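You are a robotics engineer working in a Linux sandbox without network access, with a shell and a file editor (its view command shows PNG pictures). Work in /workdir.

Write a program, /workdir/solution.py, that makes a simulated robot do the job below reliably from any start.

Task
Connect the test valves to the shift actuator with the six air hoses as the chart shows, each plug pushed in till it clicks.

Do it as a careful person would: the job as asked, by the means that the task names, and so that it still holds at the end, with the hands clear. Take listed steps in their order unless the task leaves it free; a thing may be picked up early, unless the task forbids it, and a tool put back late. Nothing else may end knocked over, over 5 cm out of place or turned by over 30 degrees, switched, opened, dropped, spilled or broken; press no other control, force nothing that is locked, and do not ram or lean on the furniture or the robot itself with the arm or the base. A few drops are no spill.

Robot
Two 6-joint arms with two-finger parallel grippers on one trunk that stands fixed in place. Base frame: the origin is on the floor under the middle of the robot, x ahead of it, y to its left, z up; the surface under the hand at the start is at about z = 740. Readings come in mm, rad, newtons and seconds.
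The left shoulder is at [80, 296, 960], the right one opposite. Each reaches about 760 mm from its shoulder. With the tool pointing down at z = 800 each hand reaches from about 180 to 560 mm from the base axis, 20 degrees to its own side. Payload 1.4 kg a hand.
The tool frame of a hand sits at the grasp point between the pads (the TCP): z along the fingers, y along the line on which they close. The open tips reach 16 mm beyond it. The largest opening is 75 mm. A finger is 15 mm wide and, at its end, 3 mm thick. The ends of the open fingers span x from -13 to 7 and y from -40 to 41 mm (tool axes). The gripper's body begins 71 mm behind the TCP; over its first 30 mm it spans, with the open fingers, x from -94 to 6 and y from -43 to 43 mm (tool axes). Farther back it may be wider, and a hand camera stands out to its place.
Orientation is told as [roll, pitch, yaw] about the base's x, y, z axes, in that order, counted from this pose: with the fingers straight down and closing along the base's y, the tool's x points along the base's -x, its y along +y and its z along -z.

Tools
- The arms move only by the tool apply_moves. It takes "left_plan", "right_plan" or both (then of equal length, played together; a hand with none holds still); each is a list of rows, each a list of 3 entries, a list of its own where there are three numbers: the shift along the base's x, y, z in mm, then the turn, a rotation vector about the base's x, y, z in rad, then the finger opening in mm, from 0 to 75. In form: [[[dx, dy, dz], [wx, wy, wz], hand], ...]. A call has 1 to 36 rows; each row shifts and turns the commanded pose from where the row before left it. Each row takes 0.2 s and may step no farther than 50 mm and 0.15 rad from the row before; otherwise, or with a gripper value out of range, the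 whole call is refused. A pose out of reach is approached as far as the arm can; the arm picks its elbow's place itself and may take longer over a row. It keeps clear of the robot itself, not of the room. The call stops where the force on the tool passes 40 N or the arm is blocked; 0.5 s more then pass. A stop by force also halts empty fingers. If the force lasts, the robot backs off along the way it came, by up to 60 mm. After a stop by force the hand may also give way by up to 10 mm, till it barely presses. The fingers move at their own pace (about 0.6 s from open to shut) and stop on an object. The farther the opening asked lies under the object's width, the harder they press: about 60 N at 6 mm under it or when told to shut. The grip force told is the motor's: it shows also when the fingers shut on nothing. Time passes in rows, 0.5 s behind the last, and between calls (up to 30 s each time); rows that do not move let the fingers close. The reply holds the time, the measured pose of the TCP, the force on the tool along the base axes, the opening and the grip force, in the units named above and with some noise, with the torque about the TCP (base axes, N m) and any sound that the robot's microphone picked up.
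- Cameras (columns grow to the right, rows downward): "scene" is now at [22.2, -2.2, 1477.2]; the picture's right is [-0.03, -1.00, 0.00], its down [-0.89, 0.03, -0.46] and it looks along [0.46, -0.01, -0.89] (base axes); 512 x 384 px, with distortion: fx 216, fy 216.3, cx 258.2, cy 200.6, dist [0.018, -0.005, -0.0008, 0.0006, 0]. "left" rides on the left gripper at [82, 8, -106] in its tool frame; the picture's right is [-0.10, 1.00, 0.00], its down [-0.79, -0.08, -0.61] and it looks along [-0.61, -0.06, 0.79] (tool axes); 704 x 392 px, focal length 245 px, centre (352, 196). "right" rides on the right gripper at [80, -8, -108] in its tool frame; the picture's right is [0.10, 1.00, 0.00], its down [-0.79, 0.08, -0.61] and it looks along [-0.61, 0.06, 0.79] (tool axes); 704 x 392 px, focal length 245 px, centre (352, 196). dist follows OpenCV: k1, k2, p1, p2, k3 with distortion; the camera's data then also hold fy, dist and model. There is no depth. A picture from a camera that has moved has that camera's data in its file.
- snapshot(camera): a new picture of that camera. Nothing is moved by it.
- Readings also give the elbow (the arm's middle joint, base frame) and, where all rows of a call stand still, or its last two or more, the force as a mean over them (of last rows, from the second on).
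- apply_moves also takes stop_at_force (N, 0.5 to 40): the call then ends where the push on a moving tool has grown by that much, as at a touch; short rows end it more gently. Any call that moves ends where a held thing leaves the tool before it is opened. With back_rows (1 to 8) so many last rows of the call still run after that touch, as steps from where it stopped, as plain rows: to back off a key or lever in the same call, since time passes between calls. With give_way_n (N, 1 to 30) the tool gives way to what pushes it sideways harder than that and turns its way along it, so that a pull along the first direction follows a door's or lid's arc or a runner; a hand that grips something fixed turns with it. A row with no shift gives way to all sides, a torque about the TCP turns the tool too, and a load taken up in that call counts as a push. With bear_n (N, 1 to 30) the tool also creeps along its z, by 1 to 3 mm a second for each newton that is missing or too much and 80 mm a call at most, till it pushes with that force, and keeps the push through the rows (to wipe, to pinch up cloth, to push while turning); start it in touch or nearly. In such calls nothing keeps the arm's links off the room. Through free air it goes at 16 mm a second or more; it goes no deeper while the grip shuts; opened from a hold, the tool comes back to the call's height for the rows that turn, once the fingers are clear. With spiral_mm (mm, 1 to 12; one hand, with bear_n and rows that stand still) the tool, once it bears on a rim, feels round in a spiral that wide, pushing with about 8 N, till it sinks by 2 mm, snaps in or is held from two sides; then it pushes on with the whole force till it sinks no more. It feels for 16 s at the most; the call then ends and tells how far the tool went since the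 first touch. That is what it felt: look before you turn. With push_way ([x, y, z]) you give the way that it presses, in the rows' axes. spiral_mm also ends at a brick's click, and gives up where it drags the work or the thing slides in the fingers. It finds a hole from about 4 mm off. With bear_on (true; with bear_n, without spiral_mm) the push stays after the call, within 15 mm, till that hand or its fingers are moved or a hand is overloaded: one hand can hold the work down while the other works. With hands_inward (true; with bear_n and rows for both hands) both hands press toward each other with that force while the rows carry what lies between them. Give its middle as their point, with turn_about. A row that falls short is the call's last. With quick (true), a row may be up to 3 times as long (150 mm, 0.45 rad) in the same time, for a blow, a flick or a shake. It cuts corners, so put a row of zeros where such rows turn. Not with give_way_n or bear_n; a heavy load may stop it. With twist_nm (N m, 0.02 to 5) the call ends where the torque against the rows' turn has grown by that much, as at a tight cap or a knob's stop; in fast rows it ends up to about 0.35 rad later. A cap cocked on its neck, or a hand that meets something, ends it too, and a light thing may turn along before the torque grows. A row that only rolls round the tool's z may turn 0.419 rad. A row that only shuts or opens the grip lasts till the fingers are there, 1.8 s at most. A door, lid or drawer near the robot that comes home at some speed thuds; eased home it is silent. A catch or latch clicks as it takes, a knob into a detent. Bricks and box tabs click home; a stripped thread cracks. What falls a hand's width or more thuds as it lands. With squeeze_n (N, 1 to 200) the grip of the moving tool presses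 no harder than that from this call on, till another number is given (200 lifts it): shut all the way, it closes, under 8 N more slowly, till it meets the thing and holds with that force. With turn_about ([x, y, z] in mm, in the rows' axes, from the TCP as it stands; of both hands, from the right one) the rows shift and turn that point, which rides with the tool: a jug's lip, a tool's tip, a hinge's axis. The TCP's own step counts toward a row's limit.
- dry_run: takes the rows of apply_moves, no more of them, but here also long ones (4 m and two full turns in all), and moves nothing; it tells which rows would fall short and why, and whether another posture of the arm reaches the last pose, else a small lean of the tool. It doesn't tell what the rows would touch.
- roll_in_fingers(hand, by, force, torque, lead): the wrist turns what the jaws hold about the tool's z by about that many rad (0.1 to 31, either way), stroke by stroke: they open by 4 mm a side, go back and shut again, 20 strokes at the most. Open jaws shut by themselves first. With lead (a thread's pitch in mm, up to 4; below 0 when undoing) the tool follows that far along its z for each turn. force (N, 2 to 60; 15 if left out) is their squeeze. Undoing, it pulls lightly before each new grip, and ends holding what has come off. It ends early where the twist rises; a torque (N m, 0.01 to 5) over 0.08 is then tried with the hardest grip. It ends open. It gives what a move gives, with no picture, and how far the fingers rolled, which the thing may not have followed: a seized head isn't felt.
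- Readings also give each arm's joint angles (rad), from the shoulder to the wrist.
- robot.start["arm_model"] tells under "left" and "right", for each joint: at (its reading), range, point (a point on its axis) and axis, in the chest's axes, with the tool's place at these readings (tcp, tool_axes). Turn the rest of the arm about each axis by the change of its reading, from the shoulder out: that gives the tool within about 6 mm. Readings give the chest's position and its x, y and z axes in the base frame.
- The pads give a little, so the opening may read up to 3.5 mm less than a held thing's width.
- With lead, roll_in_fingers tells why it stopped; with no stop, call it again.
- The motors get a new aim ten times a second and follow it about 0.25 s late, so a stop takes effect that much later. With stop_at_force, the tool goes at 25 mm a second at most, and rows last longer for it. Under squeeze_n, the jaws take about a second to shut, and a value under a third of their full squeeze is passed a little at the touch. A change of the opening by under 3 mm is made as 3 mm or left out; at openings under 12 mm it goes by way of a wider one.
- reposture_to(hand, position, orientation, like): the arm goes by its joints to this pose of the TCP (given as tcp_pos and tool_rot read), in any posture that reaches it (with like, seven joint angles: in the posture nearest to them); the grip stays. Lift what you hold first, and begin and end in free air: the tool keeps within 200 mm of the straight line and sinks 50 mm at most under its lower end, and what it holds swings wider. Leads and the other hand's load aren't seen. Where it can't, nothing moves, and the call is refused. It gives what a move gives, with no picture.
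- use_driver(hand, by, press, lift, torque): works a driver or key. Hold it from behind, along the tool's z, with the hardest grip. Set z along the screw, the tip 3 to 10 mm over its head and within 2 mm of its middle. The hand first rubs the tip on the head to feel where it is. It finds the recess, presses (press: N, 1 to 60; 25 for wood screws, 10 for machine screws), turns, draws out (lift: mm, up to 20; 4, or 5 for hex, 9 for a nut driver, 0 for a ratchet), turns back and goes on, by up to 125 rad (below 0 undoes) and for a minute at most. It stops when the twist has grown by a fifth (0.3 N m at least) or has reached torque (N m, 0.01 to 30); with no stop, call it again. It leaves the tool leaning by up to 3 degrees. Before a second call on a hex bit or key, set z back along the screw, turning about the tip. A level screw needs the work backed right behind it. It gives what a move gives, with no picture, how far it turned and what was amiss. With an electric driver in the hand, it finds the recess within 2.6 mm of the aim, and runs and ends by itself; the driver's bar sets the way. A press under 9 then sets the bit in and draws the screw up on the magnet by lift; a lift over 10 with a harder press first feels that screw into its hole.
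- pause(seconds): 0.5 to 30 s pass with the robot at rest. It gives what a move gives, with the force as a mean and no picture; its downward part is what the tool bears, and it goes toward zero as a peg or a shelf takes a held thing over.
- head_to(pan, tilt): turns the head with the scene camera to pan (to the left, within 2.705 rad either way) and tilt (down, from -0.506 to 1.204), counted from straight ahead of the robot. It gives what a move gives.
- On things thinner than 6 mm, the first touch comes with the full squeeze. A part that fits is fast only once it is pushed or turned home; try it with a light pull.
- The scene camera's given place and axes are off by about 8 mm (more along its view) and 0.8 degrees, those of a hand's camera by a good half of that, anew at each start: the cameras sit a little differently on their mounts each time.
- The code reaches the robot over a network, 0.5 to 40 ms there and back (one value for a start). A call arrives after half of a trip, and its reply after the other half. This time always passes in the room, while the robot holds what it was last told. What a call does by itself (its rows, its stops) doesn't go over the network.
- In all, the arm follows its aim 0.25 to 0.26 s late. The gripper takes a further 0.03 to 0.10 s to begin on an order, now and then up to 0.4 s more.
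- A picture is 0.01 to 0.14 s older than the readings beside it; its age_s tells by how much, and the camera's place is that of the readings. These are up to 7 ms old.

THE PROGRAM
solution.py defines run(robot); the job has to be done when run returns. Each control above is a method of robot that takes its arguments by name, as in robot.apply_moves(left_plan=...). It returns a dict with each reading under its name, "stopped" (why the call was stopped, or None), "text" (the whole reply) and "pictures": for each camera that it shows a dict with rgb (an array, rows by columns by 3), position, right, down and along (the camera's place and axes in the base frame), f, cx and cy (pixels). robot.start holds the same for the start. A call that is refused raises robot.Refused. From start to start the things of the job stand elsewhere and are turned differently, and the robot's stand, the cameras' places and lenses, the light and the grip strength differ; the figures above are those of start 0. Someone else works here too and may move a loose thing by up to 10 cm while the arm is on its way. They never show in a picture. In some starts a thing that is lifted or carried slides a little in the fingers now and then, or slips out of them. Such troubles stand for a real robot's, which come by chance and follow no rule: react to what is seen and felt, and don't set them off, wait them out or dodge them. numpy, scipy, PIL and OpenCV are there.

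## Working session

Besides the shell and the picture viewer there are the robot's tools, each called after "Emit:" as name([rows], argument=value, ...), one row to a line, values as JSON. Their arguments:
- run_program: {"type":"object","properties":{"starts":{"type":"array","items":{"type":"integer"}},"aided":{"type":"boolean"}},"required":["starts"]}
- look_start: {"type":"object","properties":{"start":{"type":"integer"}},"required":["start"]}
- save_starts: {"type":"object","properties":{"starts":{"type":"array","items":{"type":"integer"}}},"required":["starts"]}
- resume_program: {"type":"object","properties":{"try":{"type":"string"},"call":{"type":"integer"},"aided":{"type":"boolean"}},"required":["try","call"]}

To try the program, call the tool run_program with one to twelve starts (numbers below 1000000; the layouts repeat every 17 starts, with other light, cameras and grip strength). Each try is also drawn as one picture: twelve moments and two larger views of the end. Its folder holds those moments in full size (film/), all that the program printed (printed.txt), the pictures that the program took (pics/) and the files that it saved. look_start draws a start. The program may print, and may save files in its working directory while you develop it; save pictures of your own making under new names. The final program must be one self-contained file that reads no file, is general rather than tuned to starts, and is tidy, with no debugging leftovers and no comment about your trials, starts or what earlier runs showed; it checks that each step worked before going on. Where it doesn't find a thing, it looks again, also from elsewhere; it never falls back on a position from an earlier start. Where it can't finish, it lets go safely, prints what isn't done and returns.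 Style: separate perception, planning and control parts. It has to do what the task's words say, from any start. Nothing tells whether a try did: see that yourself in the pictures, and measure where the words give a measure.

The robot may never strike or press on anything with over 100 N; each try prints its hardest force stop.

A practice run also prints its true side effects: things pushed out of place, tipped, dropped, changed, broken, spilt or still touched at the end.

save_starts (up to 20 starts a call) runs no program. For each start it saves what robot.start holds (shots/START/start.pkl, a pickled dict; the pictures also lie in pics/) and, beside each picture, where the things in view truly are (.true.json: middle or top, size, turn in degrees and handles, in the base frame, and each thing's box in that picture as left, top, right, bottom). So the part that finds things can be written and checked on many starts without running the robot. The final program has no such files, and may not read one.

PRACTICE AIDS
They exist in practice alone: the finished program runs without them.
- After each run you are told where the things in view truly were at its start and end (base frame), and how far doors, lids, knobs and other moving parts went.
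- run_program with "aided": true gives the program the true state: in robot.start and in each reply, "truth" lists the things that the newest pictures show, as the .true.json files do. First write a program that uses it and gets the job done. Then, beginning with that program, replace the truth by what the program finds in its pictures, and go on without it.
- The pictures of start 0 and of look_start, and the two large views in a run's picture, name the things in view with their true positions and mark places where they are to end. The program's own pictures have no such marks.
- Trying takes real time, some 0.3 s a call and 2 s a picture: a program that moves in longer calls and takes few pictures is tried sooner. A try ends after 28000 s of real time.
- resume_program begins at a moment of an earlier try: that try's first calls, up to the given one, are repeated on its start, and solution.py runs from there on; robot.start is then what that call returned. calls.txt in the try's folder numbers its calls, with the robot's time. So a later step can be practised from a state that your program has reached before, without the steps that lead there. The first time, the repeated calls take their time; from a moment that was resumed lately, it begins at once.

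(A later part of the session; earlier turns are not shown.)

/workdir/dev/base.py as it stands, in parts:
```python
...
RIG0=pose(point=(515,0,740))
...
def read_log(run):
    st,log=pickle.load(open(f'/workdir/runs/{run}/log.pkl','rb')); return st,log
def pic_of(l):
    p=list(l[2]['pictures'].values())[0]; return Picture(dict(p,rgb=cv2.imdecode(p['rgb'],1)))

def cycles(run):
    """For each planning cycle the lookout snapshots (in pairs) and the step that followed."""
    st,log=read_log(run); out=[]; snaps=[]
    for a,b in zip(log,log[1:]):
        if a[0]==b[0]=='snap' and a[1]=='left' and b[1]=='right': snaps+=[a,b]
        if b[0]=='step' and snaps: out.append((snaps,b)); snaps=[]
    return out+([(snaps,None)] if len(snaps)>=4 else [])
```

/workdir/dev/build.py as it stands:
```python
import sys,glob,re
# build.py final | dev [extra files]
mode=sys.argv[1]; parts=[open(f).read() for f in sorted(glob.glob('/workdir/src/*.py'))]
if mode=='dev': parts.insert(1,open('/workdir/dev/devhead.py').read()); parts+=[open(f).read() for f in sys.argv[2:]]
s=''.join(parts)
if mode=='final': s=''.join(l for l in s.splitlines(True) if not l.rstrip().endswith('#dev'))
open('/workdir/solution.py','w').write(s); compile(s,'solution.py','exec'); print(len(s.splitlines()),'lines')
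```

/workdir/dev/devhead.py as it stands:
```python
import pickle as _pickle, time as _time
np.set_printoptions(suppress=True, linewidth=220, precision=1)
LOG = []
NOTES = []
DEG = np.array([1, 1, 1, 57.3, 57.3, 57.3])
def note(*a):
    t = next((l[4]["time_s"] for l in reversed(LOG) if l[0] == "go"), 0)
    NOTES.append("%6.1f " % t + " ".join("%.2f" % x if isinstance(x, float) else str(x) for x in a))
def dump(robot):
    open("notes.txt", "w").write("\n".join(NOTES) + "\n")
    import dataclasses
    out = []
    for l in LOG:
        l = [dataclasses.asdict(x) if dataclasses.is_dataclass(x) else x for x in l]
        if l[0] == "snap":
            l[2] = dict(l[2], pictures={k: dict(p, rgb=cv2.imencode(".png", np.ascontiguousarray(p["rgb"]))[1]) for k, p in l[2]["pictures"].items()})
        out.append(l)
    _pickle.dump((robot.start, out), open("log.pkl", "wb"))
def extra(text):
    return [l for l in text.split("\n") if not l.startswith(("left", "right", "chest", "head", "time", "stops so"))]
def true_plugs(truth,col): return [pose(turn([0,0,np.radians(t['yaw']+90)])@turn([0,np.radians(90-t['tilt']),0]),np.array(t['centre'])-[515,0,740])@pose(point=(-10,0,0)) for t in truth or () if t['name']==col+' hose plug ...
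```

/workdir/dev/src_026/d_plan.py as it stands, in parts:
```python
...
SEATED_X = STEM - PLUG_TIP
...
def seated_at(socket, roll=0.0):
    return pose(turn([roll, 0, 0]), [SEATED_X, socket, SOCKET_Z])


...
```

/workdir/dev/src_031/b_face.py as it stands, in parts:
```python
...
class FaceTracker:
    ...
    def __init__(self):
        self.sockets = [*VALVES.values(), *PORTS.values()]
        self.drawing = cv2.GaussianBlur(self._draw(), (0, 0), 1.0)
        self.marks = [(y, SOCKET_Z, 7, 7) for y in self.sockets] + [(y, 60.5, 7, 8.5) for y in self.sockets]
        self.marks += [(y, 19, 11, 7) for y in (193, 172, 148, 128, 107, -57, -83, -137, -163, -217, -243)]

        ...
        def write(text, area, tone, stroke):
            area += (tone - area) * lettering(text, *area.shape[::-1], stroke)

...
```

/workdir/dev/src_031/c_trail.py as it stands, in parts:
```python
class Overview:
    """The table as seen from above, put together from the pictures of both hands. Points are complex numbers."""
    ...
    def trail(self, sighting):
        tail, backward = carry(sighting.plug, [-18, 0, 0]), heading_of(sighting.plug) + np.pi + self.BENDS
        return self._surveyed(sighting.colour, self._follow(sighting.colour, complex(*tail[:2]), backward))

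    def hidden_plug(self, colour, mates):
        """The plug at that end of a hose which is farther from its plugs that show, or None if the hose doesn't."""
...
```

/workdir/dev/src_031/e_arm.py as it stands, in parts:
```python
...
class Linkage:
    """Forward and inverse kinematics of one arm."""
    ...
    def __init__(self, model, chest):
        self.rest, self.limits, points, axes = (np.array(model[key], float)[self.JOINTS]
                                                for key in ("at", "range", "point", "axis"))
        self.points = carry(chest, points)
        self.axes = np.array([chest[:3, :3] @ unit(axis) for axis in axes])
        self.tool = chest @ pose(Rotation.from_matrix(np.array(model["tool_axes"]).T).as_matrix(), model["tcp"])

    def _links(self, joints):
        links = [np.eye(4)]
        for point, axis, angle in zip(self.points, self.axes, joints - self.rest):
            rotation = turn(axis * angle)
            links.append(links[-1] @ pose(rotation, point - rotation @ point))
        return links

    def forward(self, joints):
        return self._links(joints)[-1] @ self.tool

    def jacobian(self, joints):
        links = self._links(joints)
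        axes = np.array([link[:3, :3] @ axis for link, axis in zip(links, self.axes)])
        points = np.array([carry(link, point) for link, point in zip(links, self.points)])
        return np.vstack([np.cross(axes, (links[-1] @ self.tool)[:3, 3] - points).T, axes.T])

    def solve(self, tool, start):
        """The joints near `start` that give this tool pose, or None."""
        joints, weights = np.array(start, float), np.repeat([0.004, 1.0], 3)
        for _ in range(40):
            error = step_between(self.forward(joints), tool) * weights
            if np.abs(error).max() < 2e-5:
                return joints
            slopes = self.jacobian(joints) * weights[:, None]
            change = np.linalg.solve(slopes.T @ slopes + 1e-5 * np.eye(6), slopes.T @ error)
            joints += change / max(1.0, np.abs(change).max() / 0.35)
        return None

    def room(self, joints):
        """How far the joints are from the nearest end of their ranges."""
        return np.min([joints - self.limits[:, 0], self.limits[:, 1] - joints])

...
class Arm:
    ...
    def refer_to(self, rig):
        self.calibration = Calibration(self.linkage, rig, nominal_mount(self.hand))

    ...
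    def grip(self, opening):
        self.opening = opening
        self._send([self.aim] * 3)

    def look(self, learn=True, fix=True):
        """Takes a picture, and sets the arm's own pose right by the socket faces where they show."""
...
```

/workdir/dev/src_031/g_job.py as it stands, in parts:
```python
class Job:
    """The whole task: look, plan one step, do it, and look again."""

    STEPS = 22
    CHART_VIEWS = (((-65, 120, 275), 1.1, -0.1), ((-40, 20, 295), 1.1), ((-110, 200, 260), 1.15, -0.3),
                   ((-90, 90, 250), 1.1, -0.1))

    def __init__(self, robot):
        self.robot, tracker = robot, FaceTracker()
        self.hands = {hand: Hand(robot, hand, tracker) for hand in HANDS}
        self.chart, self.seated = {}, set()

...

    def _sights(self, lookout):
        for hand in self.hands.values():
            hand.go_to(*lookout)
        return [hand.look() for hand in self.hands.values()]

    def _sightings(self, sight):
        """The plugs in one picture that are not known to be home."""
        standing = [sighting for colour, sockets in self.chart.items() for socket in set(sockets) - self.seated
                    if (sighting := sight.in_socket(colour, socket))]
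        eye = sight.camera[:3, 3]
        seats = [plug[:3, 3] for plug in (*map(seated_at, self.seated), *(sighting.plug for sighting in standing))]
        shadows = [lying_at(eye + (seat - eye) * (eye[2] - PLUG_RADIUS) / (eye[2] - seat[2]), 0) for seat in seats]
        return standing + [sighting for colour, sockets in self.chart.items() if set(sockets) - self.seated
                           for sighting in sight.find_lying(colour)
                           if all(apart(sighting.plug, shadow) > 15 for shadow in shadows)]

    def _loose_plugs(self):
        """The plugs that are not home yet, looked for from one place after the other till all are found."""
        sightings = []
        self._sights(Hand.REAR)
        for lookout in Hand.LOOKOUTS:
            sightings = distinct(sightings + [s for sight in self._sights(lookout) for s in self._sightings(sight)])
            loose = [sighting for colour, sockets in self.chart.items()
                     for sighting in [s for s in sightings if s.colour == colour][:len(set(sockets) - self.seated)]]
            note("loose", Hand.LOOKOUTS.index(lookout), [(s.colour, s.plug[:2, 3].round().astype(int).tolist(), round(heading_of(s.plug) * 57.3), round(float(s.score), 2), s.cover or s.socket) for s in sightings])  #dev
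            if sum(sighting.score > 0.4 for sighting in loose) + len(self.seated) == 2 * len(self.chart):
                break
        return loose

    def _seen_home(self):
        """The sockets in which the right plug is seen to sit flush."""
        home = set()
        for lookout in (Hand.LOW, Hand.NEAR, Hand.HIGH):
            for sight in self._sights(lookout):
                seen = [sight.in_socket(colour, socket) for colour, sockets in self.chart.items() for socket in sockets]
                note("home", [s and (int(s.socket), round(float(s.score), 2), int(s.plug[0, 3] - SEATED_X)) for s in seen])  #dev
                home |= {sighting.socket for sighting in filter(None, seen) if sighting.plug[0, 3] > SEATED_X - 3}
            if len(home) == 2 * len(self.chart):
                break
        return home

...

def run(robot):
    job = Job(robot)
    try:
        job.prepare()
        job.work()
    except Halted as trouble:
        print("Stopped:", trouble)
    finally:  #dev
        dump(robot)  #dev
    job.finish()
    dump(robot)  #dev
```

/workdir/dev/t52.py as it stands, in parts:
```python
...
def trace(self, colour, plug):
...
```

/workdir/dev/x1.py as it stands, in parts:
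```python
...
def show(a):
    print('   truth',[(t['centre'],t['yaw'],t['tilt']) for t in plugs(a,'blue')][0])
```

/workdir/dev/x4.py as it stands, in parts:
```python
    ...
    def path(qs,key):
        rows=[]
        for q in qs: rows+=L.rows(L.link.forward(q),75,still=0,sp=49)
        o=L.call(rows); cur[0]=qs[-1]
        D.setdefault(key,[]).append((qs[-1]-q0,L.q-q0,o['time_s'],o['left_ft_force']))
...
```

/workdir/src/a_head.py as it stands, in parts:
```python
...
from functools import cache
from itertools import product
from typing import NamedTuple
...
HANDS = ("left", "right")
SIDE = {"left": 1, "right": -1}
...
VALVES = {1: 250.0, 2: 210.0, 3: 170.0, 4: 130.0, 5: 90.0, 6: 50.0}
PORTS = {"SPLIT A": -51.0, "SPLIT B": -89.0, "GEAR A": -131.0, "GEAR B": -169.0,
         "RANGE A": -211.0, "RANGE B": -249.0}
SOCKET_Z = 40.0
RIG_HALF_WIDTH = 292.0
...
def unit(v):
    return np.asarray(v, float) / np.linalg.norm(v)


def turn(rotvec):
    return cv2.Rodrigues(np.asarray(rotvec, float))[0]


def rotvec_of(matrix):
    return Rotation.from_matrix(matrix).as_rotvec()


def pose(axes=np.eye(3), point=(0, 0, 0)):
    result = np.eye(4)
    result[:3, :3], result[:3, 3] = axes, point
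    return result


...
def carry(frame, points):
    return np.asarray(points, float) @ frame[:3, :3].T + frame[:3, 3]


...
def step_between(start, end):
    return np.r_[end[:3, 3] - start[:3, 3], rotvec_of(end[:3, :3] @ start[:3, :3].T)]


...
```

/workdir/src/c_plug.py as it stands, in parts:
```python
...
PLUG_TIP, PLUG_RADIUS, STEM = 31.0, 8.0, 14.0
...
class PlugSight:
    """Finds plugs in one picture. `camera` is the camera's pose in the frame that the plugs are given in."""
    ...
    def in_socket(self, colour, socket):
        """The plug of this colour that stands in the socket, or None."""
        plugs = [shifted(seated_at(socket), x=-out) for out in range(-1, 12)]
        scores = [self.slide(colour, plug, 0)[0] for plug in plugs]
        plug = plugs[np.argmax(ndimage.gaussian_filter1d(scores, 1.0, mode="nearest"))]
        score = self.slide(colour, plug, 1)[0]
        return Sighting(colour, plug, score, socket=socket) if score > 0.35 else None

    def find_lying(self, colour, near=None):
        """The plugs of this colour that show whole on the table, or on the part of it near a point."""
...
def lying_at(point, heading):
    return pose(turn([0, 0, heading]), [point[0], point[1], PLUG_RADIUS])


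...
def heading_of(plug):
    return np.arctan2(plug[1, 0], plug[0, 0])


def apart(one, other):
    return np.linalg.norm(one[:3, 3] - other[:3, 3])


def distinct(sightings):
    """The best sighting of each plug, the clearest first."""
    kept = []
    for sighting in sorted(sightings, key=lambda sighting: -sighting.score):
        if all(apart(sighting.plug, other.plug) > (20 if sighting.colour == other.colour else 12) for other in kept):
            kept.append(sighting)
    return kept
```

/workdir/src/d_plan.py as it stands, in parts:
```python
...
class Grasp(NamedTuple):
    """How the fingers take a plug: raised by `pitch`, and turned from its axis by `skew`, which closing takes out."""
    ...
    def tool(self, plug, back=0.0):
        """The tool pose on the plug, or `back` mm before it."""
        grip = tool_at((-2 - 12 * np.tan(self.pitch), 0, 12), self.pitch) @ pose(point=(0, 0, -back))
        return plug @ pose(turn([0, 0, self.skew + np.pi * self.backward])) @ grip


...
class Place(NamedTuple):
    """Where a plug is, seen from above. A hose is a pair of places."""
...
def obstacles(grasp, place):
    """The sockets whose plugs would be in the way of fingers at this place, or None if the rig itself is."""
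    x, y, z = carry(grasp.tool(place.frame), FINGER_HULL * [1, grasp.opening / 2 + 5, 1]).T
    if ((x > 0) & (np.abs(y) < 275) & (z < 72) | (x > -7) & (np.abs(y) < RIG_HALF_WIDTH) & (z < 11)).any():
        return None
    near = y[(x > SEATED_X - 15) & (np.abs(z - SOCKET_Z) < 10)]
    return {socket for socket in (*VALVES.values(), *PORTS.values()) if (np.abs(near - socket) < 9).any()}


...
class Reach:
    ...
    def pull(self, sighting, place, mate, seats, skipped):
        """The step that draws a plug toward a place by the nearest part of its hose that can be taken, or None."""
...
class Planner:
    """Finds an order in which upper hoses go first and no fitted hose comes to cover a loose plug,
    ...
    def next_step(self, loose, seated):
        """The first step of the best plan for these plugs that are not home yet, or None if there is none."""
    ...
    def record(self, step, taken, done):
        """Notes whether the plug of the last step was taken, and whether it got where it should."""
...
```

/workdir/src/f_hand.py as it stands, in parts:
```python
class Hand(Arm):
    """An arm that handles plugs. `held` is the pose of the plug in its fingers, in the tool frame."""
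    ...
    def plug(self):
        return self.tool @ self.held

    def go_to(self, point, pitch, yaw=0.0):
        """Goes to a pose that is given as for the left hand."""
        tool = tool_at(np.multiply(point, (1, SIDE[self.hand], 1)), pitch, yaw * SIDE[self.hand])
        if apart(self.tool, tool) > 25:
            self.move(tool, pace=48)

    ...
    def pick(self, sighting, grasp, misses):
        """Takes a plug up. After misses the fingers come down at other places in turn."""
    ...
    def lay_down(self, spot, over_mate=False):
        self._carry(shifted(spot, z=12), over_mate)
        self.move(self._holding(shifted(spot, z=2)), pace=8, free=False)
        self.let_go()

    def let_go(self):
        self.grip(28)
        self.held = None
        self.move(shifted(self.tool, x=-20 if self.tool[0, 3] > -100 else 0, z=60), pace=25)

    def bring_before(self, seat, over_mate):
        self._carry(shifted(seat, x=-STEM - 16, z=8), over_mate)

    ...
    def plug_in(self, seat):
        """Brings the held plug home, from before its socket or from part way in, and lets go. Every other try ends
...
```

```bash
cd /workdir && python - <<'EOF'
p='/workdir/src/g_job.py'; s=open(p).read()
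a=s.index('    def _sights(self'); b=s.index('def run(robot)')
s=s[:a]+'''    def _sights(self, lookout):
        for hand in self.hands.values():
            with suppress(Halted):
                hand.go_to(*lookout)
        return [hand.look() for hand in self.hands.values()]

    def _sightings(self, sight):
        """The plugs in one picture that are not known to be home."""
        standing = [sighting for colour, sockets in self.chart.items() for socket in set(sockets) - self.seated
                    if (sighting := sight.in_socket(colour, socket))]
        eye = sight.camera[:3, 3]
        seats = [plug[:3, 3] for plug in (*map(seated_at, self.seated), *(sighting.plug for sighting in standing))]
        shadows = [lying_at(eye + (seat - eye) * (eye[2] - PLUG_RADIUS) / (eye[2] - seat[2]), 0) for seat in seats]
        return standing + [sighting for colour, sockets in self.chart.items() if set(sockets) - self.seated
                           for sighting in sight.find_lying(colour)
                           if all(apart(sighting.plug, shadow) > 15 for shadow in shadows)]

    def _loose_plugs(self):
        """The plugs that are not home yet, with their hoses, looked for from one place after the other till all show."""
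        rear, high = self._sights(Hand.REAR), self._sights(Hand.HIGH)
        overview, sightings = Overview(rear + high), []
        for sights in chain([high, rear], map(self._sights, (Hand.NEAR, Hand.ASIDE, Hand.LOW))):
            sightings = distinct(sightings + [sighting for sight in sights for sighting in self._sightings(sight)])
            loose = [sighting for colour, sockets in self.chart.items()
                     for sighting in [s for s in sightings if s.colour == colour][:len(set(sockets) - self.seated)]]
            note("loose", [(s.colour, s.plug[:2, 3].round().astype(int).tolist(), round(heading_of(s.plug) * 57.3), round(float(s.score), 2), s.cover or s.socket) for s in sightings])  #dev
            if sum(sighting.score > 0.4 for sighting in loose) + len(self.seated) == len(SOCKETS):
                break
        loose = [replace(sighting, trail=overview.trail(sighting)) for sighting in loose]
        for colour, sockets in self.chart.items():
            shown = [s.plug for s in loose if s.colour == colour] + [seated_at(y) for y in sockets if y in self.seated]
            if len(shown) < 2 and not self.plugged.issuperset(sockets):
                loose += filter(None, [overview.hidden_plug(colour, shown)])
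                note("hidden", colour, loose[-1].colour, loose[-1].plug[:2, 3])  #dev
        return loose

    def _flush(self, sight):
        """The sockets in which the right plug is seen to sit flush."""
        seen = [sight.in_socket(colour, socket) for colour, sockets in self.chart.items() for socket in sockets]
        note("home", [s and (int(s.socket), round(float(s.score), 2), int(s.plug[0, 3] - SEATED_X)) for s in seen])  #dev
        return {sighting.socket for sighting in filter(None, seen) if sighting.plug[0, 3] > SEATED_X - 3}

    def _seen_home(self):
        """The sockets that are seen to be done, from afar or else from close by."""
        home = set().union(*map(self._flush, self._sights(Hand.LOW)))
        for aside, socket in product((0, 40), sorted(self.seated)):
            if socket not in home:
                hand = self.hands[HANDS[socket < 0]]
                with suppress(Halted):
                    self._make_room(hand, [seated_at(socket)])
                    hand.go_to((-95, abs(socket) + aside, 110), 0.4)
                    home |= self._flush(hand.look())
        return home

    def _make_room(self, hand, places):
        """Takes the idle hand out of the way where the working one comes over to its side."""
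        idle = next(other for other in self.hands.values() if other is not hand)
        if min(abs(idle.tool[1, 3]) - SIDE[idle.hand] * place[1, 3] for place in places) < 270:
            idle.go_to(*Hand.ASIDE)

    def _do(self, step, hand):
        self._make_room(hand, [step.sighting.plug if step.hold is None else step.hold, step.target])
        if step.hold is not None:
            return hand.pull(step.sighting.colour, step.grasp, step.hold, step.target)
        hand.pick(step.sighting, step.grasp, step.misses)
        if step.socket is None:
            return hand.lay_down(step.target, step.over_mate)
        if step.sighting.socket is None:
            hand.bring_before(step.target, step.over_mate)
        hand.plug_in(step.target)

    def _try(self, step):
        """Does one step. Tells whether the plug was taken, and whether it got where it should."""
        hand = self.hands[step.hand]
        note("STEP", step.hand, step.sighting.colour, step.sighting.plug[:2, 3], step.socket, step.target[:2, 3], tuple(step.grasp), "" if step.hold is None else f"PULL {step.hold[:2, 3]}")  #dev
        LOG.append(("step", step.hand, step.sighting.colour, step.sighting.plug, step.socket, step.target))  #dev
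        hand.clicks, hand.gripped = 0, None
        try:
            self._do(step, hand)
            done = True
        except Halted as trouble:
            note("TROUBLE", trouble)  #dev
            done = step.socket is not None and hand.clicks > 0
            hand.give_up(step.refuge)
        with suppress(Halted):
            hand.go_to(*Hand.REAR)
        return done or hand.gripped is not None, done

    def work(self):
        planner = Planner(self.chart, self.hands)
        for _ in range(self.STEPS):
            if len(self.seated) == len(SOCKETS):
                self.seated = self._seen_home()
            if len(self.seated) == len(SOCKETS):
                return
            step = planner.next_step(self._loose_plugs(), self.seated)
            if step is None:
                break
            taken, done = self._try(step)
            planner.record(step, taken, done)
            if done and step.socket is not None:
                self.seated.add(step.socket)
                self.plugged.add(step.socket)
        self.seated = self._seen_home()

    def finish(self):
        """Takes the hands clear and tells what is left to do."""
        for hand in self.hands.values() if self.chart else ():
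            with suppress(Halted):
                hand.go_to(*Hand.HIGH)
                hand.look()  #dev
        names = {y: f"valve {number}" for number, y in VALVES.items()} | {y: name for name, y in PORTS.items()}
        left_over = [name for y, name in names.items() if y not in self.seated]
        print("Not seen to be connected: " + ", ".join(left_over) if left_over else "All six hoses are connected.")


'''+s[b:]
s=s.replace("self.chart, self.seated = {}, set()","self.chart, self.seated, self.plugged = {}, set(), set()").replace('STEPS = 22','STEPS = 28')
s=s.replace('''    """The whole task: look, plan one step, do it, and look again."""''','''    """The whole task: look, plan one step, do it, and look again.
    `plugged` are the sockets into which a plug has been pushed, `seated` those in which it is taken to be still."""''')
open(p,'w').write(s)

p='/workdir/src/f_hand.py'; s=open(p).read()
s=s.replace('''    def bring_before(self''','''    def give_up(self, refuge):
        """Frees the hand. A plug that is still held outside a socket is laid down: at `refuge`, if that is near."""
        with suppress(Halted):
            if self.held is not None and self.width > 10 and not self.clicks and self.plug[0, 3] < -PLUG_TIP:
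                x, y = self.plug[:2, 3]
                near = refuge is not None and apart(self.plug, refuge) < 170
                return self.lay_down(refuge if near else lying_at((min(x, -58), y), heading_of(self.plug)))
        with suppress(Halted):
            self.let_go()

    def bring_before(self''')
s=s.replace('''        self.grip(28)
        self.held = None
''','''        self.held = None
        self.grip(28)
''')
open(p,'w').write(s)

p='/workdir/src/a_head.py'; s=open(p).read()
s=s.replace('from itertools import product','from itertools import chain, product').replace('SOCKET_Z = 40.0','SOCKETS = (*VALVES.values(), *PORTS.values())\nSOCKET_Z = 40.0')
open(p,'w').write(s)
p='/workdir/src/d_plan.py'; s=open(p).read()
s=s.replace('(*VALVES.values(), *PORTS.values())','SOCKETS'); open(p,'w').write(s)
p='/workdir/src/b_rig.py'; s=open(p).read()
s=s.replace('(*VALVES.values(), *PORTS.values())','SOCKETS'); open(p,'w').write(s)
p='/workdir/src/b_face.py'; s=open(p).read()
s=s.replace('        self.sockets = [*VALVES.values(), *PORTS.values()]\n','').replace('self.sockets','SOCKETS'); open(p,'w').write(s)
EOF
grep -n "class Fake\|def fake\|Planner(" dev/*.py | head
```

```text
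dev/plan_sim.py:14:    P=P or Planner(CH,{h:Arm(r,h,RIG0,None) for h in HANDS}); P.plan=[]
```

```bash
cd /workdir && cat > dev/t64.py <<'EOF'
# t64.py RUN:n,n ... : offline planning on logged pictures
exec(open('/workdir/dev/base.py').read())
CH={'blue':(250.,-51.),'green':(210.,-131.),'red':(170.,-89.),'yellow':(130.,-211.),'white':(90.,-249.),'orange':(50.,-169.)}
class R: pass
def job_at(run,n):
    st,log=read_log(run); r=R(); r.start=st; j=Job(r); j.chart=CH
    for h in j.hands.values(): h.refer_to(RIG0)
    blocks=open(f'runs/{run}/notes.txt').read().split(' STEP ')[1:]; C=cycles(run)
    for (snaps,l),b in list(zip(C,blocks))[:n]:
        if l[4] is not None and 'TROUBLE' not in b: j.seated.add(l[4])
    snaps=C[n][0]; pairs=iter([[PlugSight(pic_of(l),l[6]) for l in snaps[i:i+2]] for i in range(0,len(snaps),2)]+[[]]*5)
    j._sights=lambda lookout: next(pairs)
    return j
if __name__=='__main__':
  for a in sys.argv[1:]:
    run,ns=a.split(':')
    for n in map(int,ns.split(',')):
        j=job_at(run,n); NOTES.clear(); t=time.time(); L=j._loose_plugs(); t1=time.time()
        P=Planner(CH,j.hands); s=P.next_step(L,j.seated)
        print(run,n,'%.1f %.1fs'%(t1-t,time.time()-t1),len(j.seated),s and (s.hand,s.sighting.colour,s.socket,s.target[:2,3],s.refuge is not None and s.refuge[:2,3],s.hold is not None and s.hold[:2,3]))
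        for x in NOTES:
            if 'loose' not in x: print('   ',x[7:])
EOF
python dev/t64.py 030_start15:0 030_start14:0 030_start8:0 030_start3:0 030_start16:0 030_start13:0
```

```text
030_start15 0 6.9 60.0s 0 ('left', 'white', 90.0, array([-17.,  90.]), array([-58., 110.]), False)
    plan 17.81 Wl90 Bl250 Br~330 Wr~290 Gr-131 Gl210 Yr-211 Yl130 Wr_-180 Br-51 Ol-169 Rr170 Or50 Wr-249 Rl-89 | b<w0.2 b<w0.8 g<b0.2 g<w0.4 w<b0.5 w<g0.6
030_start14 0 5.8 42.6s 0 ('left', 'blue', 250.0, array([-17., 250.]), array([-58., 230.]), False)
    plan 10.90 Bl250 Br~270 Wr90 Gr-131 Wl-249 Gl210 Yl130 Yr-211 Br-51 Rr170 Rl-89 Ol-169 Or50 | y<g0.3 y<g0.5 y<g0.5
030_start8 0 5.1 46.3s 0 ('left', 'blue', 250.0, array([-17., 250.]), array([-58., 230.]), False)
    plan 7.26 Br250 Gr~-10 Yr-211 Gr-131 Wr90 Gl210 Yl130 Wl-249 Bl-51 Rr170 Rl-89 Ol-169 Or50 | 
030_start3 0 8.7 44.2s 0 ('left', 'blue', 250.0, array([-17., 250.]), array([-58., 230.]), False)
    plan 10.57 Bl250 Br~270 Yl-211 Gr-131 Wr-249 Wl90 Gl210 Br-51 Rr170 Yr130 Rl-89 Ol-169 Or50 | w<b0.7
030_start16 0 5.4 69.8s 0 ('left', 'blue', 250.0, array([-17., 250.]), array([-58., 230.]), False)
    plan 12.25 Bl250 Yr~-130 Wr-249 Br~270 Wl~-70 Gl210 Wl90 Yl130 Yr-211 Gr-131 Br-51 Ol-169 Or50 Rr170 Rl-89 | g<w0.5
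030_start13 0 9.0 45.1s 0 ('left', 'blue', 250.0, array([-17., 250.]), array([-58., 230.]), False)
    plan 13.23 Bl250 Yr-211 Gl~150 Wr-249 Wl~-290 Yl~-190 Gr-131 Br-51 Gl210 Rr170 Rl-89 Yl130 Wl90 Ol-169 Or50 | b<g0.7 g<b0.4 w<b0.2 w<b0.5 w<g0.4
```

```bash
cd /workdir && cat > dev/t65.py <<'EOF'
# hull check against logged picks
exec(open('/workdir/dev/base.py').read()); import re
n=0
for d in sorted(glob.glob('runs/029*')+glob.glob('runs/030*')+glob.glob('runs/026*')):
    run=os.path.basename(d); st,log=read_log(run); seats=set()
    for l,b in zip([l for l in log if l[0]=='step'],open(d+'/notes.txt').read().split(' STEP ')[1:]):
        g=Grasp(*eval(re.search(r'\(.*\)',b.split('\n')[0])[0])); P=l[3]; tr=[x[15:] for x in b.split('\n') if 'TROUBLE' in x]
        if P[2,3]<20:
            o=obstacles(g,Place(*P[:2,3],heading_of(P))); n+=1
            if o is None or o&seats or (tr and 'go in' not in tr[0]): print(run,l[2],P[:2,3],round(heading_of(P),2),tuple(g),'rig' if o is None else o&seats,tr)
        if l[4] is not None and not tr: seats.add(l[4])
print(n)
EOF
python dev/t65.py
```

```text
Traceback (most recent call last):
  File "/workdir/dev/t65.py", line 5, in <module>
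    run=os.path.basename(d); st,log=read_log(run); seats=set()
                                    ~~~~~~~~^^^^^
  File "<string>", line 18, in read_log
EOFError: Ran out of input
```

```bash
cd /workdir && sed -i "s/+glob.glob('runs\/026\*')//" dev/t65.py && sed -i "s/    run=os.path.basename(d); st,log=read_log(run); seats=set()/    run=os.path.basename(d); seats=set()\n    if not os.path.getsize(d+'\/log.pkl'): continue\n    st,log=read_log(run)/" dev/t65.py && python dev/t65.py; python -m cProfile -s tottime dev/t64.py 030_start14:0 | head -40
```

```text
029_start12 white [-47.3 -11. ] -0.09 (0.55, 0, False) set() ['stopped in row 16 (right hand): the held thing left the tool; the commanded pose is now the measured one']
029_start12 white [ -71.9 -177.9] -0.41 (0.55, 0, False) set() ['the fingers did not close on the plug alone']
029_start3 white [-12.7 111.9] -0.0 (0.55, 0.25, False) rig ['the plug is no longer where it was']
029_start3 white [-38.3 -36. ] -0.49 (0.55, 0, False) {-51.0} ["something is in the fingers' way"]
029_start3 white [-37.8 -37.6] -0.48 (0.55, 0, False) {-51.0} ["something is in the fingers' way"]
029_start3 white [-38.1 -37.9] -0.47 (0.55, 0, False) {-51.0} ['the fingers did not close on the plug alone']
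029_start3 white [-39.7 -44.7] -0.65 (0.55, 0, False) {-51.0} ["something is in the fingers' way"]
029_start3 white [-38.9 -45.4] -0.61 (0.55, 0, False) {-51.0} ["something is in the fingers' way"]
029_start3 white [-39.8 -48. ] -0.54 (0.55, 0, False) {-51.0} ['the fingers did not close on the plug alone']
029_start3 white [-39.6 -50.3] -0.57 (0.55, 0, False) {-51.0} ["something is in the fingers' way"]
029_start3 white [-40.1 -49.9] -0.58 (0.55, 0, False) {-51.0} ["something is in the fingers' way"]
029_start6 green [-15.9  35. ] -0.72 (0.55, 0, False) rig ["something is in the fingers' way"]
029_start6 green [-13.3  32.4] -0.81 (0.55, 0, False) rig ["something is in the fingers' way"]
029_start6 green [-11.1  30.3] -0.97 (0.55, 0, False) rig ["something is in the fingers' way"]
029_start6 green [-15.2  25.5] -1.13 (0.55, 0, False) rig ["something is in the fingers' way"]
029_start6 green [-14.9  25.9] -1.18 (0.55, 0, False) rig ["something is in the fingers' way"]
029_start8 red [-55.7 250.1] 1.04 (0.55, 0, False) set() ["something is in the fingers' way"]
029_start8 red [-7.2 57.5] 1.6 (0.55, 0, False) rig ["something is in the fingers' way"]
029_start8 red [-6.8 57.9] 1.59 (0.55, 0, False) rig ["something is in the fingers' way"]
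029_start8 red [-6.6 57.7] 1.62 (0.55, 0, False) rig ['stopped in row 4 (right hand): the force on the tool passed its limit at 44 N (the readings are from after the stop); the commanded pose is now the measured one']
029_start8 red [-6.5 57.9] 1.62 (0.55, 0, False) rig ['stopped in row 3 (right hand): the force on the tool passed its limit at 45 N (the readings are from after the stop); the commanded pose is now the measured one']
029_start8 red [-6.8 58. ] 1.58 (0.0, 0.0, False) rig ["something is in the fingers' way"]
029_start8 red [-6.6 57.7] 1.6 (0.0, 0.0, False) rig ["something is in the fingers' way"]
029_start8 red [-6.2 58.2] 1.64 (0.55, 0.0, False) rig ['stopped in row 3 (right hand): the force on the tool passed its limit at 44 N (the readings are from after the stop); the commanded pose is now the measured one']
029_start8 red [-6.3 57.8] 1.64 (0.55, 0.0, False) rig ['stopped in row 3 (right hand): the force on the tool passed its limit at 44 N (the readings are from after the stop); the commanded pose is now the measured one']
030_start14 yellow [ -55.1 -167.8] 0.02 (0.55, 0, False) set() ['stopped in row 16 (right hand): the arm was blocked; the commanded pose is now the measured one']
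030_start14 yellow [ -47.2 -153.3] -0.06 (0.55, -0.25, False) {-131.0} ['the plug did not go in']
030_start14 yellow [ -56.2 -175.2] -2.16 (0.0, 0.5, False) set() ["something is in the fingers' way"]
030_start14 yellow [ -50.5 -154.3] -0.3 (0.55, 0, False) set() ['the fingers did not close on the plug alone']
030_start14 yellow [-124.3  -49.1] 1.65 (0.55, 0, False) set() ['the fingers did not close on the plug alone']
030_start15 white [-16.4 108.9] -1.01 (0.55, 0, False) rig ["something is in the fingers' way"]
030_start15 white [-15.3 110.8] -0.98 (0.55, 0, False) rig ["something is in the fingers' way"]
030_start15 white [-16.1 148. ] -1.01 (0.55, 0.0, False) rig ['the fingers did not close on the plug alone']
030_start15 white [-16.3 133.2] -1.02 (0.55, 0.0, False) rig ['stopped in row 2 (left hand): the force on the tool passed its limit at 40 N (the readings are from after the stop); the commanded pose is now the measured one']
030_start15 white [-38.2 119.6] -0.21 (0.55, 0.25, False) set() ['the plug has slipped in the fingers']
030_start15 yellow [ -49.7 -158.8] -0.57 (0.55, 0, False) set() ['the plug has slipped in the fingers']
030_start15 yellow [ -51.7 -147.4] -1.34 (0.55, 0, False) set() ['the fingers did not close on the plug alone']
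030_start16 green [-18.1  41.6] -0.39 (0.55, 0, False) rig ["something is in the fingers' way"]
030_start16 green [-19.5  39.9] -0.39 (0.55, 0, False) set() ['the plug has slipped in the fingers']
030_start3 blue [-41.3 273. ] 0.17 (0.55, 0, False) {250.0} ["something is in the fingers' way"]
030_start3 blue [-40.7 269.6] 0.44 (0.55, 0.0, False) {250.0} ["something is in the fingers' way"]
030_start3 blue [-37.2 275. ] 0.55 (0.55, 0.0, False) set() ["something is in the fingers' way"]
030_start3 blue [-33.8 279.7] 0.55 (0.55, 0.0, False) set() ['stopped in row 1 (left hand): the force on the tool passed its limit at 40 N (the readings are from after the stop); the commanded pose is now the measured one']
030_start8 yellow [-48.6 -67.5] -0.02 (0.55, 0, False) set() ['stopped in row 4 (left hand): the force on the tool passed its limit at 56 N (the readings are from after the stop); the commanded pose is now the measured one']
291
030_start14 0 9.4 42.5s 0 ('left', 'blue', 250.0, array([-17., 250.]), array([-58., 230.]), False)
    plan 10.90 Bl250 Br~270 Wr90 Gr-131 Wl-249 Gl210 Yl130 Yr-211 Br-51 Rr170 Rl-89 Ol-169 Or50 | y<g0.3 y<g0.5 y<g0.5
         37176837 function calls (36838589 primitive calls) in 53.346 seconds

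   Ordered by: internal time

   ncalls  tottime  percall  cumtime  percall filename:lineno(function)
   892220    5.842    0.000    5.842    0.000 {Rodrigues}
   142314    5.281    0.000   16.036    0.000 <string>:18(_links)
  1207083    2.564    0.000    3.539    0.000 _twodim_base_impl.py:176(eye)
    72735    2.161    0.000    8.310    0.000 <string>:48(rotvec_of)
   592425    1.805    0.000    1.805    0.000 {method 'reduce' of 'numpy.ufunc' objects}
   918010    1.432    0.000    4.246    0.000 <string>:52(pose)
    69723    1.331    0.000   14.294    0.000 <string>:28(jacobian)
    72741    1.294    0.000    2.658    0.000 numeric.py:2373(isclose)
    72597    1.144    0.000    1.825    0.000 _linalg.py:1689(svd)
     4183    1.104    0.000   35.350    0.008 <string>:34(solve)
    77244    1.057    0.000    1.396    0.000 _index_tricks_impl.py:344(__getitem__)
    71877    1.052    0.000    3.676    0.000 numeric.py:1556(cross)
   435921    1.019    0.000    1.101    0.000 <string>:62(carry)
   431262    0.910    0.000    1.413    0.000 numeric.py:1420(normalize_axis_tuple)
    10352    0.791    0.000    0.791    0.000 {remap}
     8600    0.755    0.000    1.072    0.000 <string>:11(plug_stuff)
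   892220    0.744    0.000    6.787    0.000 <string>:44(turn)
    29258    0.710    0.000    4.573    0.000 <string>:203(after)
  1208529    0.679    0.000    0.679    0.000 {built-in method numpy.zeros}
     1968    0.670    0.000    5.534    0.003 <string>:142(slide)
   215631    0.669    0.000    2.368    0.000 numeric.py:1482(moveaxis)
    70295    0.606    0.000    1.374    0.000 _linalg.py:382(solve)
       12    0.603    0.050    1.423    0.119 <string>:28(_follow)
     2150    0.559    0.000    2.689    0.001 <string>:46(plug_outline)
   480389    0.502    0.000    0.502    0.000 {built-in method numpy.array}
   291030    0.458    0.000    1.187    0.000 fromnumeric.py:89(_wrapreduction_any_all)
    21603    0.402    0.000   41.198    0.002 <string>:319(_cost)
   531633    0.365    0.000    0.365    0.000 {method 'astype' of 'numpy.ndarray' objects}
    87074    0.358    0.000    0.411    0.000 _function_base_impl.py:1391(diff)
  2853464    0.354    0.000    0.354    0.000 {built-in method _operator.index}
  1795248    0.349    0.000    0.349    0.000 {built-in method numpy.asarray}
    72735    0.348    0.000    9.758    0.000 <string>:71(step_between)
  1494487    0.341    0.000    0.341    0.000 {method 'append' of 'list' objects}
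```

```bash
cd /workdir && python - <<'EOF'
p='/workdir/src/a_head.py'; s=open(p).read()
s=s.replace('''    return Rotation.from_matrix(matrix).as_rotvec()
''','''    axis = (matrix - matrix.T)[[2, 0, 1], [1, 2, 0]]
    size = math.hypot(*axis)
    return axis * math.atan2(size, matrix.trace() - 1) / size if size > 1e-12 else cv2.Rodrigues(matrix)[0].ravel()
''')
open(p,'w').write(s)
p='/workdir/src/e_arm.py'; s=open(p).read()
a=s.index('    def _links'); b=s.index('    def room')
s=s[:a]+'''    def _links(self, joints):
        """How each link has moved from where it is at the resting readings."""
        angles = (joints - self.rest)[:, None, None]
        turns = np.eye(4) + np.sin(angles) * self.twists + (1 - np.cos(angles)) * self.twists @ self.twists
        return np.array(list(accumulate(turns, np.matmul)))

    def forward(self, joints):
        return self._links(joints)[-1] @ self.tool

    def jacobian(self, joints):
        links = self._links(joints)
        twists = links @ self.twists @ np.linalg.inv(links)
        return np.hstack([(twists @ links[-1] @ self.tool)[:, :3, 3], twists[:, [2, 0, 1], [1, 2, 0]]]).T

    def solve(self, tool, start):
        """The joints near `start` that give this tool pose, or None."""
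        joints, weights = np.array(start, float), np.repeat([0.004, 1.0], 3)
        for _ in range(40):
            error = step_between(self.forward(joints), tool) * weights
            if np.abs(error).max() < 2e-5:
                return joints
            slopes = self.jacobian(joints) * weights[:, None]
            change = np.linalg.solve(slopes.T @ slopes + 1e-5 * np.eye(6), slopes.T @ error)
            joints += change / max(1.0, np.abs(change).max() / 0.35)
        return None

'''+s[b:]
s=s.replace('''        self.points = carry(chest, points)
        self.axes = np.array([chest[:3, :3] @ unit(axis) for axis in axes])
''','''        self.twists = np.zeros((len(self.JOINTS), 4, 4))
        for twist, point, axis in zip(self.twists, carry(chest, points), axes):
            twist[:3, :3] = np.cross(np.eye(3), chest[:3, :3] @ unit(axis))
            twist[:3, 3] = -twist[:3, :3] @ point
''')
open(p,'w').write(s)
p='/workdir/src/a_head.py'; s=open(p).read()
s=s.replace('import chain, product','import accumulate, chain, product'); open(p,'w').write(s)
p='/workdir/src/d_plan.py'; s=open(p).read()
s=s.replace('(x > -7) &','(x > -10) &').replace('(x > SEATED_X - 15)','(x > SEATED_X - 18)').replace('(np.abs(near - socket) < 9)','(np.abs(near - socket) < 12)'); open(p,'w').write(s)
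EOF
cat > dev/t66.py <<'EOF'
exec(open('/workdir/dev/base.py').read())
st,log=read_log('030_start14'); ch=pose(np.array(st["chest axes"]).T, st["chest position"])
new=Linkage(st['arm_model']['left'],ch)
ns={}
for f in sorted(glob.glob('dev/src_031/*.py')): exec(open(f).read(),ns)
old=ns['Linkage'](st['arm_model']['left'],ch); q=new.rest+np.random.randn(6)*.4
print(abs(new.forward(q)-old.forward(q)).max(),abs(new.jacobian(q)-old.jacobian(q)).max())
for v in ([.3,-1,2],[1e-7,0,0],[0,0,np.pi],[0,0,0]): print(abs(rotvec_of(turn(v))-v).max())
T=new.forward(q); t=time.time(); [new.solve(T,new.rest) for _ in range(100)]; t1=time.time(); [old.solve(T,new.rest) for _ in range(100)]; print(t1-t,time.time()-t1)
EOF
python dev/t66.py; python dev/t65.py | grep -v "029_start[368] \| rig \[\"" | cut -c1-130;  python dev/t64.py 030_start15:0,3,5,7 029_start3:0
```

```text
4.633392904906941e-06 5.257819168491551e-06
2.220446049250313e-16
1.3234889800848443e-23
0.0
0.0
0.052655935287475586 0.22229647636413574
029_start12 white [-47.3 -11. ] -0.09 (0.55, 0, False) set() ['stopped in row 16 (right hand): the held thing left the tool; the c
029_start12 white [ -71.9 -177.9] -0.41 (0.55, 0, False) set() ['the fingers did not close on the plug alone']
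030_start14 yellow [ -55.1 -167.8] 0.02 (0.55, 0, False) set() ['stopped in row 16 (right hand): the arm was blocked; the commande
030_start14 yellow [ -47.2 -153.3] -0.06 (0.55, -0.25, False) {-131.0} ['the plug did not go in']
030_start14 yellow [ -56.2 -175.2] -2.16 (0.0, 0.5, False) set() ["something is in the fingers' way"]
030_start14 yellow [ -50.5 -154.3] -0.3 (0.55, 0, False) {-131.0} ['the fingers did not close on the plug alone']
030_start14 yellow [-124.3  -49.1] 1.65 (0.55, 0, False) set() ['the fingers did not close on the plug alone']
030_start15 white [-16.1 148. ] -1.01 (0.55, 0.0, False) rig ['the fingers did not close on the plug alone']
030_start15 white [-16.3 133.2] -1.02 (0.55, 0.0, False) rig ['stopped in row 2 (left hand): the force on the tool passed its limi
030_start15 white [-23.6 130.9] -1.25 (0.55, 0.0, False) rig []
030_start15 white [-38.2 119.6] -0.21 (0.55, 0.25, False) set() ['the plug has slipped in the fingers']
030_start15 yellow [ -49.7 -158.8] -0.57 (0.55, 0, False) set() ['the plug has slipped in the fingers']
030_start15 yellow [ -51.7 -147.4] -1.34 (0.55, 0, False) set() ['the fingers did not close on the plug alone']
030_start16 green [-19.5  39.9] -0.39 (0.55, 0, False) set() ['the plug has slipped in the fingers']
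030_start3 blue [-41.3 273. ] 0.17 (0.55, 0, False) {250.0} ["something is in the fingers' way"]
030_start3 blue [-40.7 269.6] 0.44 (0.55, 0.0, False) {250.0} ["something is in the fingers' way"]
030_start3 blue [-37.2 275. ] 0.55 (0.55, 0.0, False) set() ["something is in the fingers' way"]
030_start3 blue [-33.8 279.7] 0.55 (0.55, 0.0, False) set() ['stopped in row 1 (left hand): the force on the tool passed its limit
030_start8 yellow [-48.6 -67.5] -0.02 (0.55, 0, False) set() ['stopped in row 4 (left hand): the force on the tool passed its limi
030_start8 yellow [-48.4  70.9] 0.27 (0.55, 0, False) {50.0} []
291
030_start15 0 4.2 13.9s 0 ('left', 'white', 90.0, array([-17.,  90.]), array([-58., 110.]), False)
    plan 17.81 Wl90 Bl250 Br~330 Wr~290 Gr-131 Gl210 Yr-211 Yl130 Wr_-180 Br-51 Ol-169 Rr170 Or50 Wr-249 Rl-89 | b<w0.2 b<w0.8 g<b0.2 g<w0.4 w<b0.5 w<g0.6
030_start15 3 4.3 11.1s 2 ('right', 'green', -131.0, array([ -17., -131.]), array([ -58., -150.]), False)
    plan 20.15 Gr-131 Wl~150 Br~270 Wl90 Gl210 Yl130 Wr_-120 Ol-169 Wr-249 Br-51 Or50 Rr170 Rl-89 | b<g0.5 b<w0.2 b<w0.9 g<b0.2 g<w0.4 y<g0.2 w<b0.4 w<g0.7
030_start15 5 3.9 8.5s 3 ('left', 'white', None, array([-222.8,  279.5]), False, array([-53.7, 157.6]))
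    stuck white Place(x=-16.0, y=109.0, heading=np.float64(-1.01), seated=False) boxed 9
    plan 23.66 Wl_240 Gl210 Wr_0 Yl130 Br-51 Wl90 Rr170 Ol50 Wr-249 Or-169 Rl-89 | b<g0.7 b<w0.3 b<w0.9 g<b0.2 g<w0.4 y<g0.0 w<b0.5 w<g0.7
030_start15 7 4.0 10.8s 3 ('left', 'blue', None, array([-58.,  10.]), False, False)
    stuck white Place(x=-16.0, y=109.0, heading=np.float64(-1.02), seated=False) boxed 9
    plan 26.86 Br~10 Wl_300 Wr-249 Wl~-410 Gl210 Rr170 Yl130 Br-51 Ol-169 Rl-89 Wl90 Or50 | b<g0.7 b<w0.3 b<w0.9 g<b0.2 g<w0.2 g<w0.4 y<g0.0 w<b0.5 w<g0.7
029_start3 0 3.5 11.4s 0 ('right', 'green', -131.0, array([ -17., -131.]), array([ -58., -110.]), False)
    plan 10.56 Gr-131 Gl~-110 Br-51 Bl250 Yr-211 Wr_-60 Wl90 Gl210 Yl130 Wr-249 Ol-169 Or50 Rr170 Rl-89 | w<b0.7
```

```bash
cd /workdir && python dev/build.py dev
```

```text
1950 lines
```

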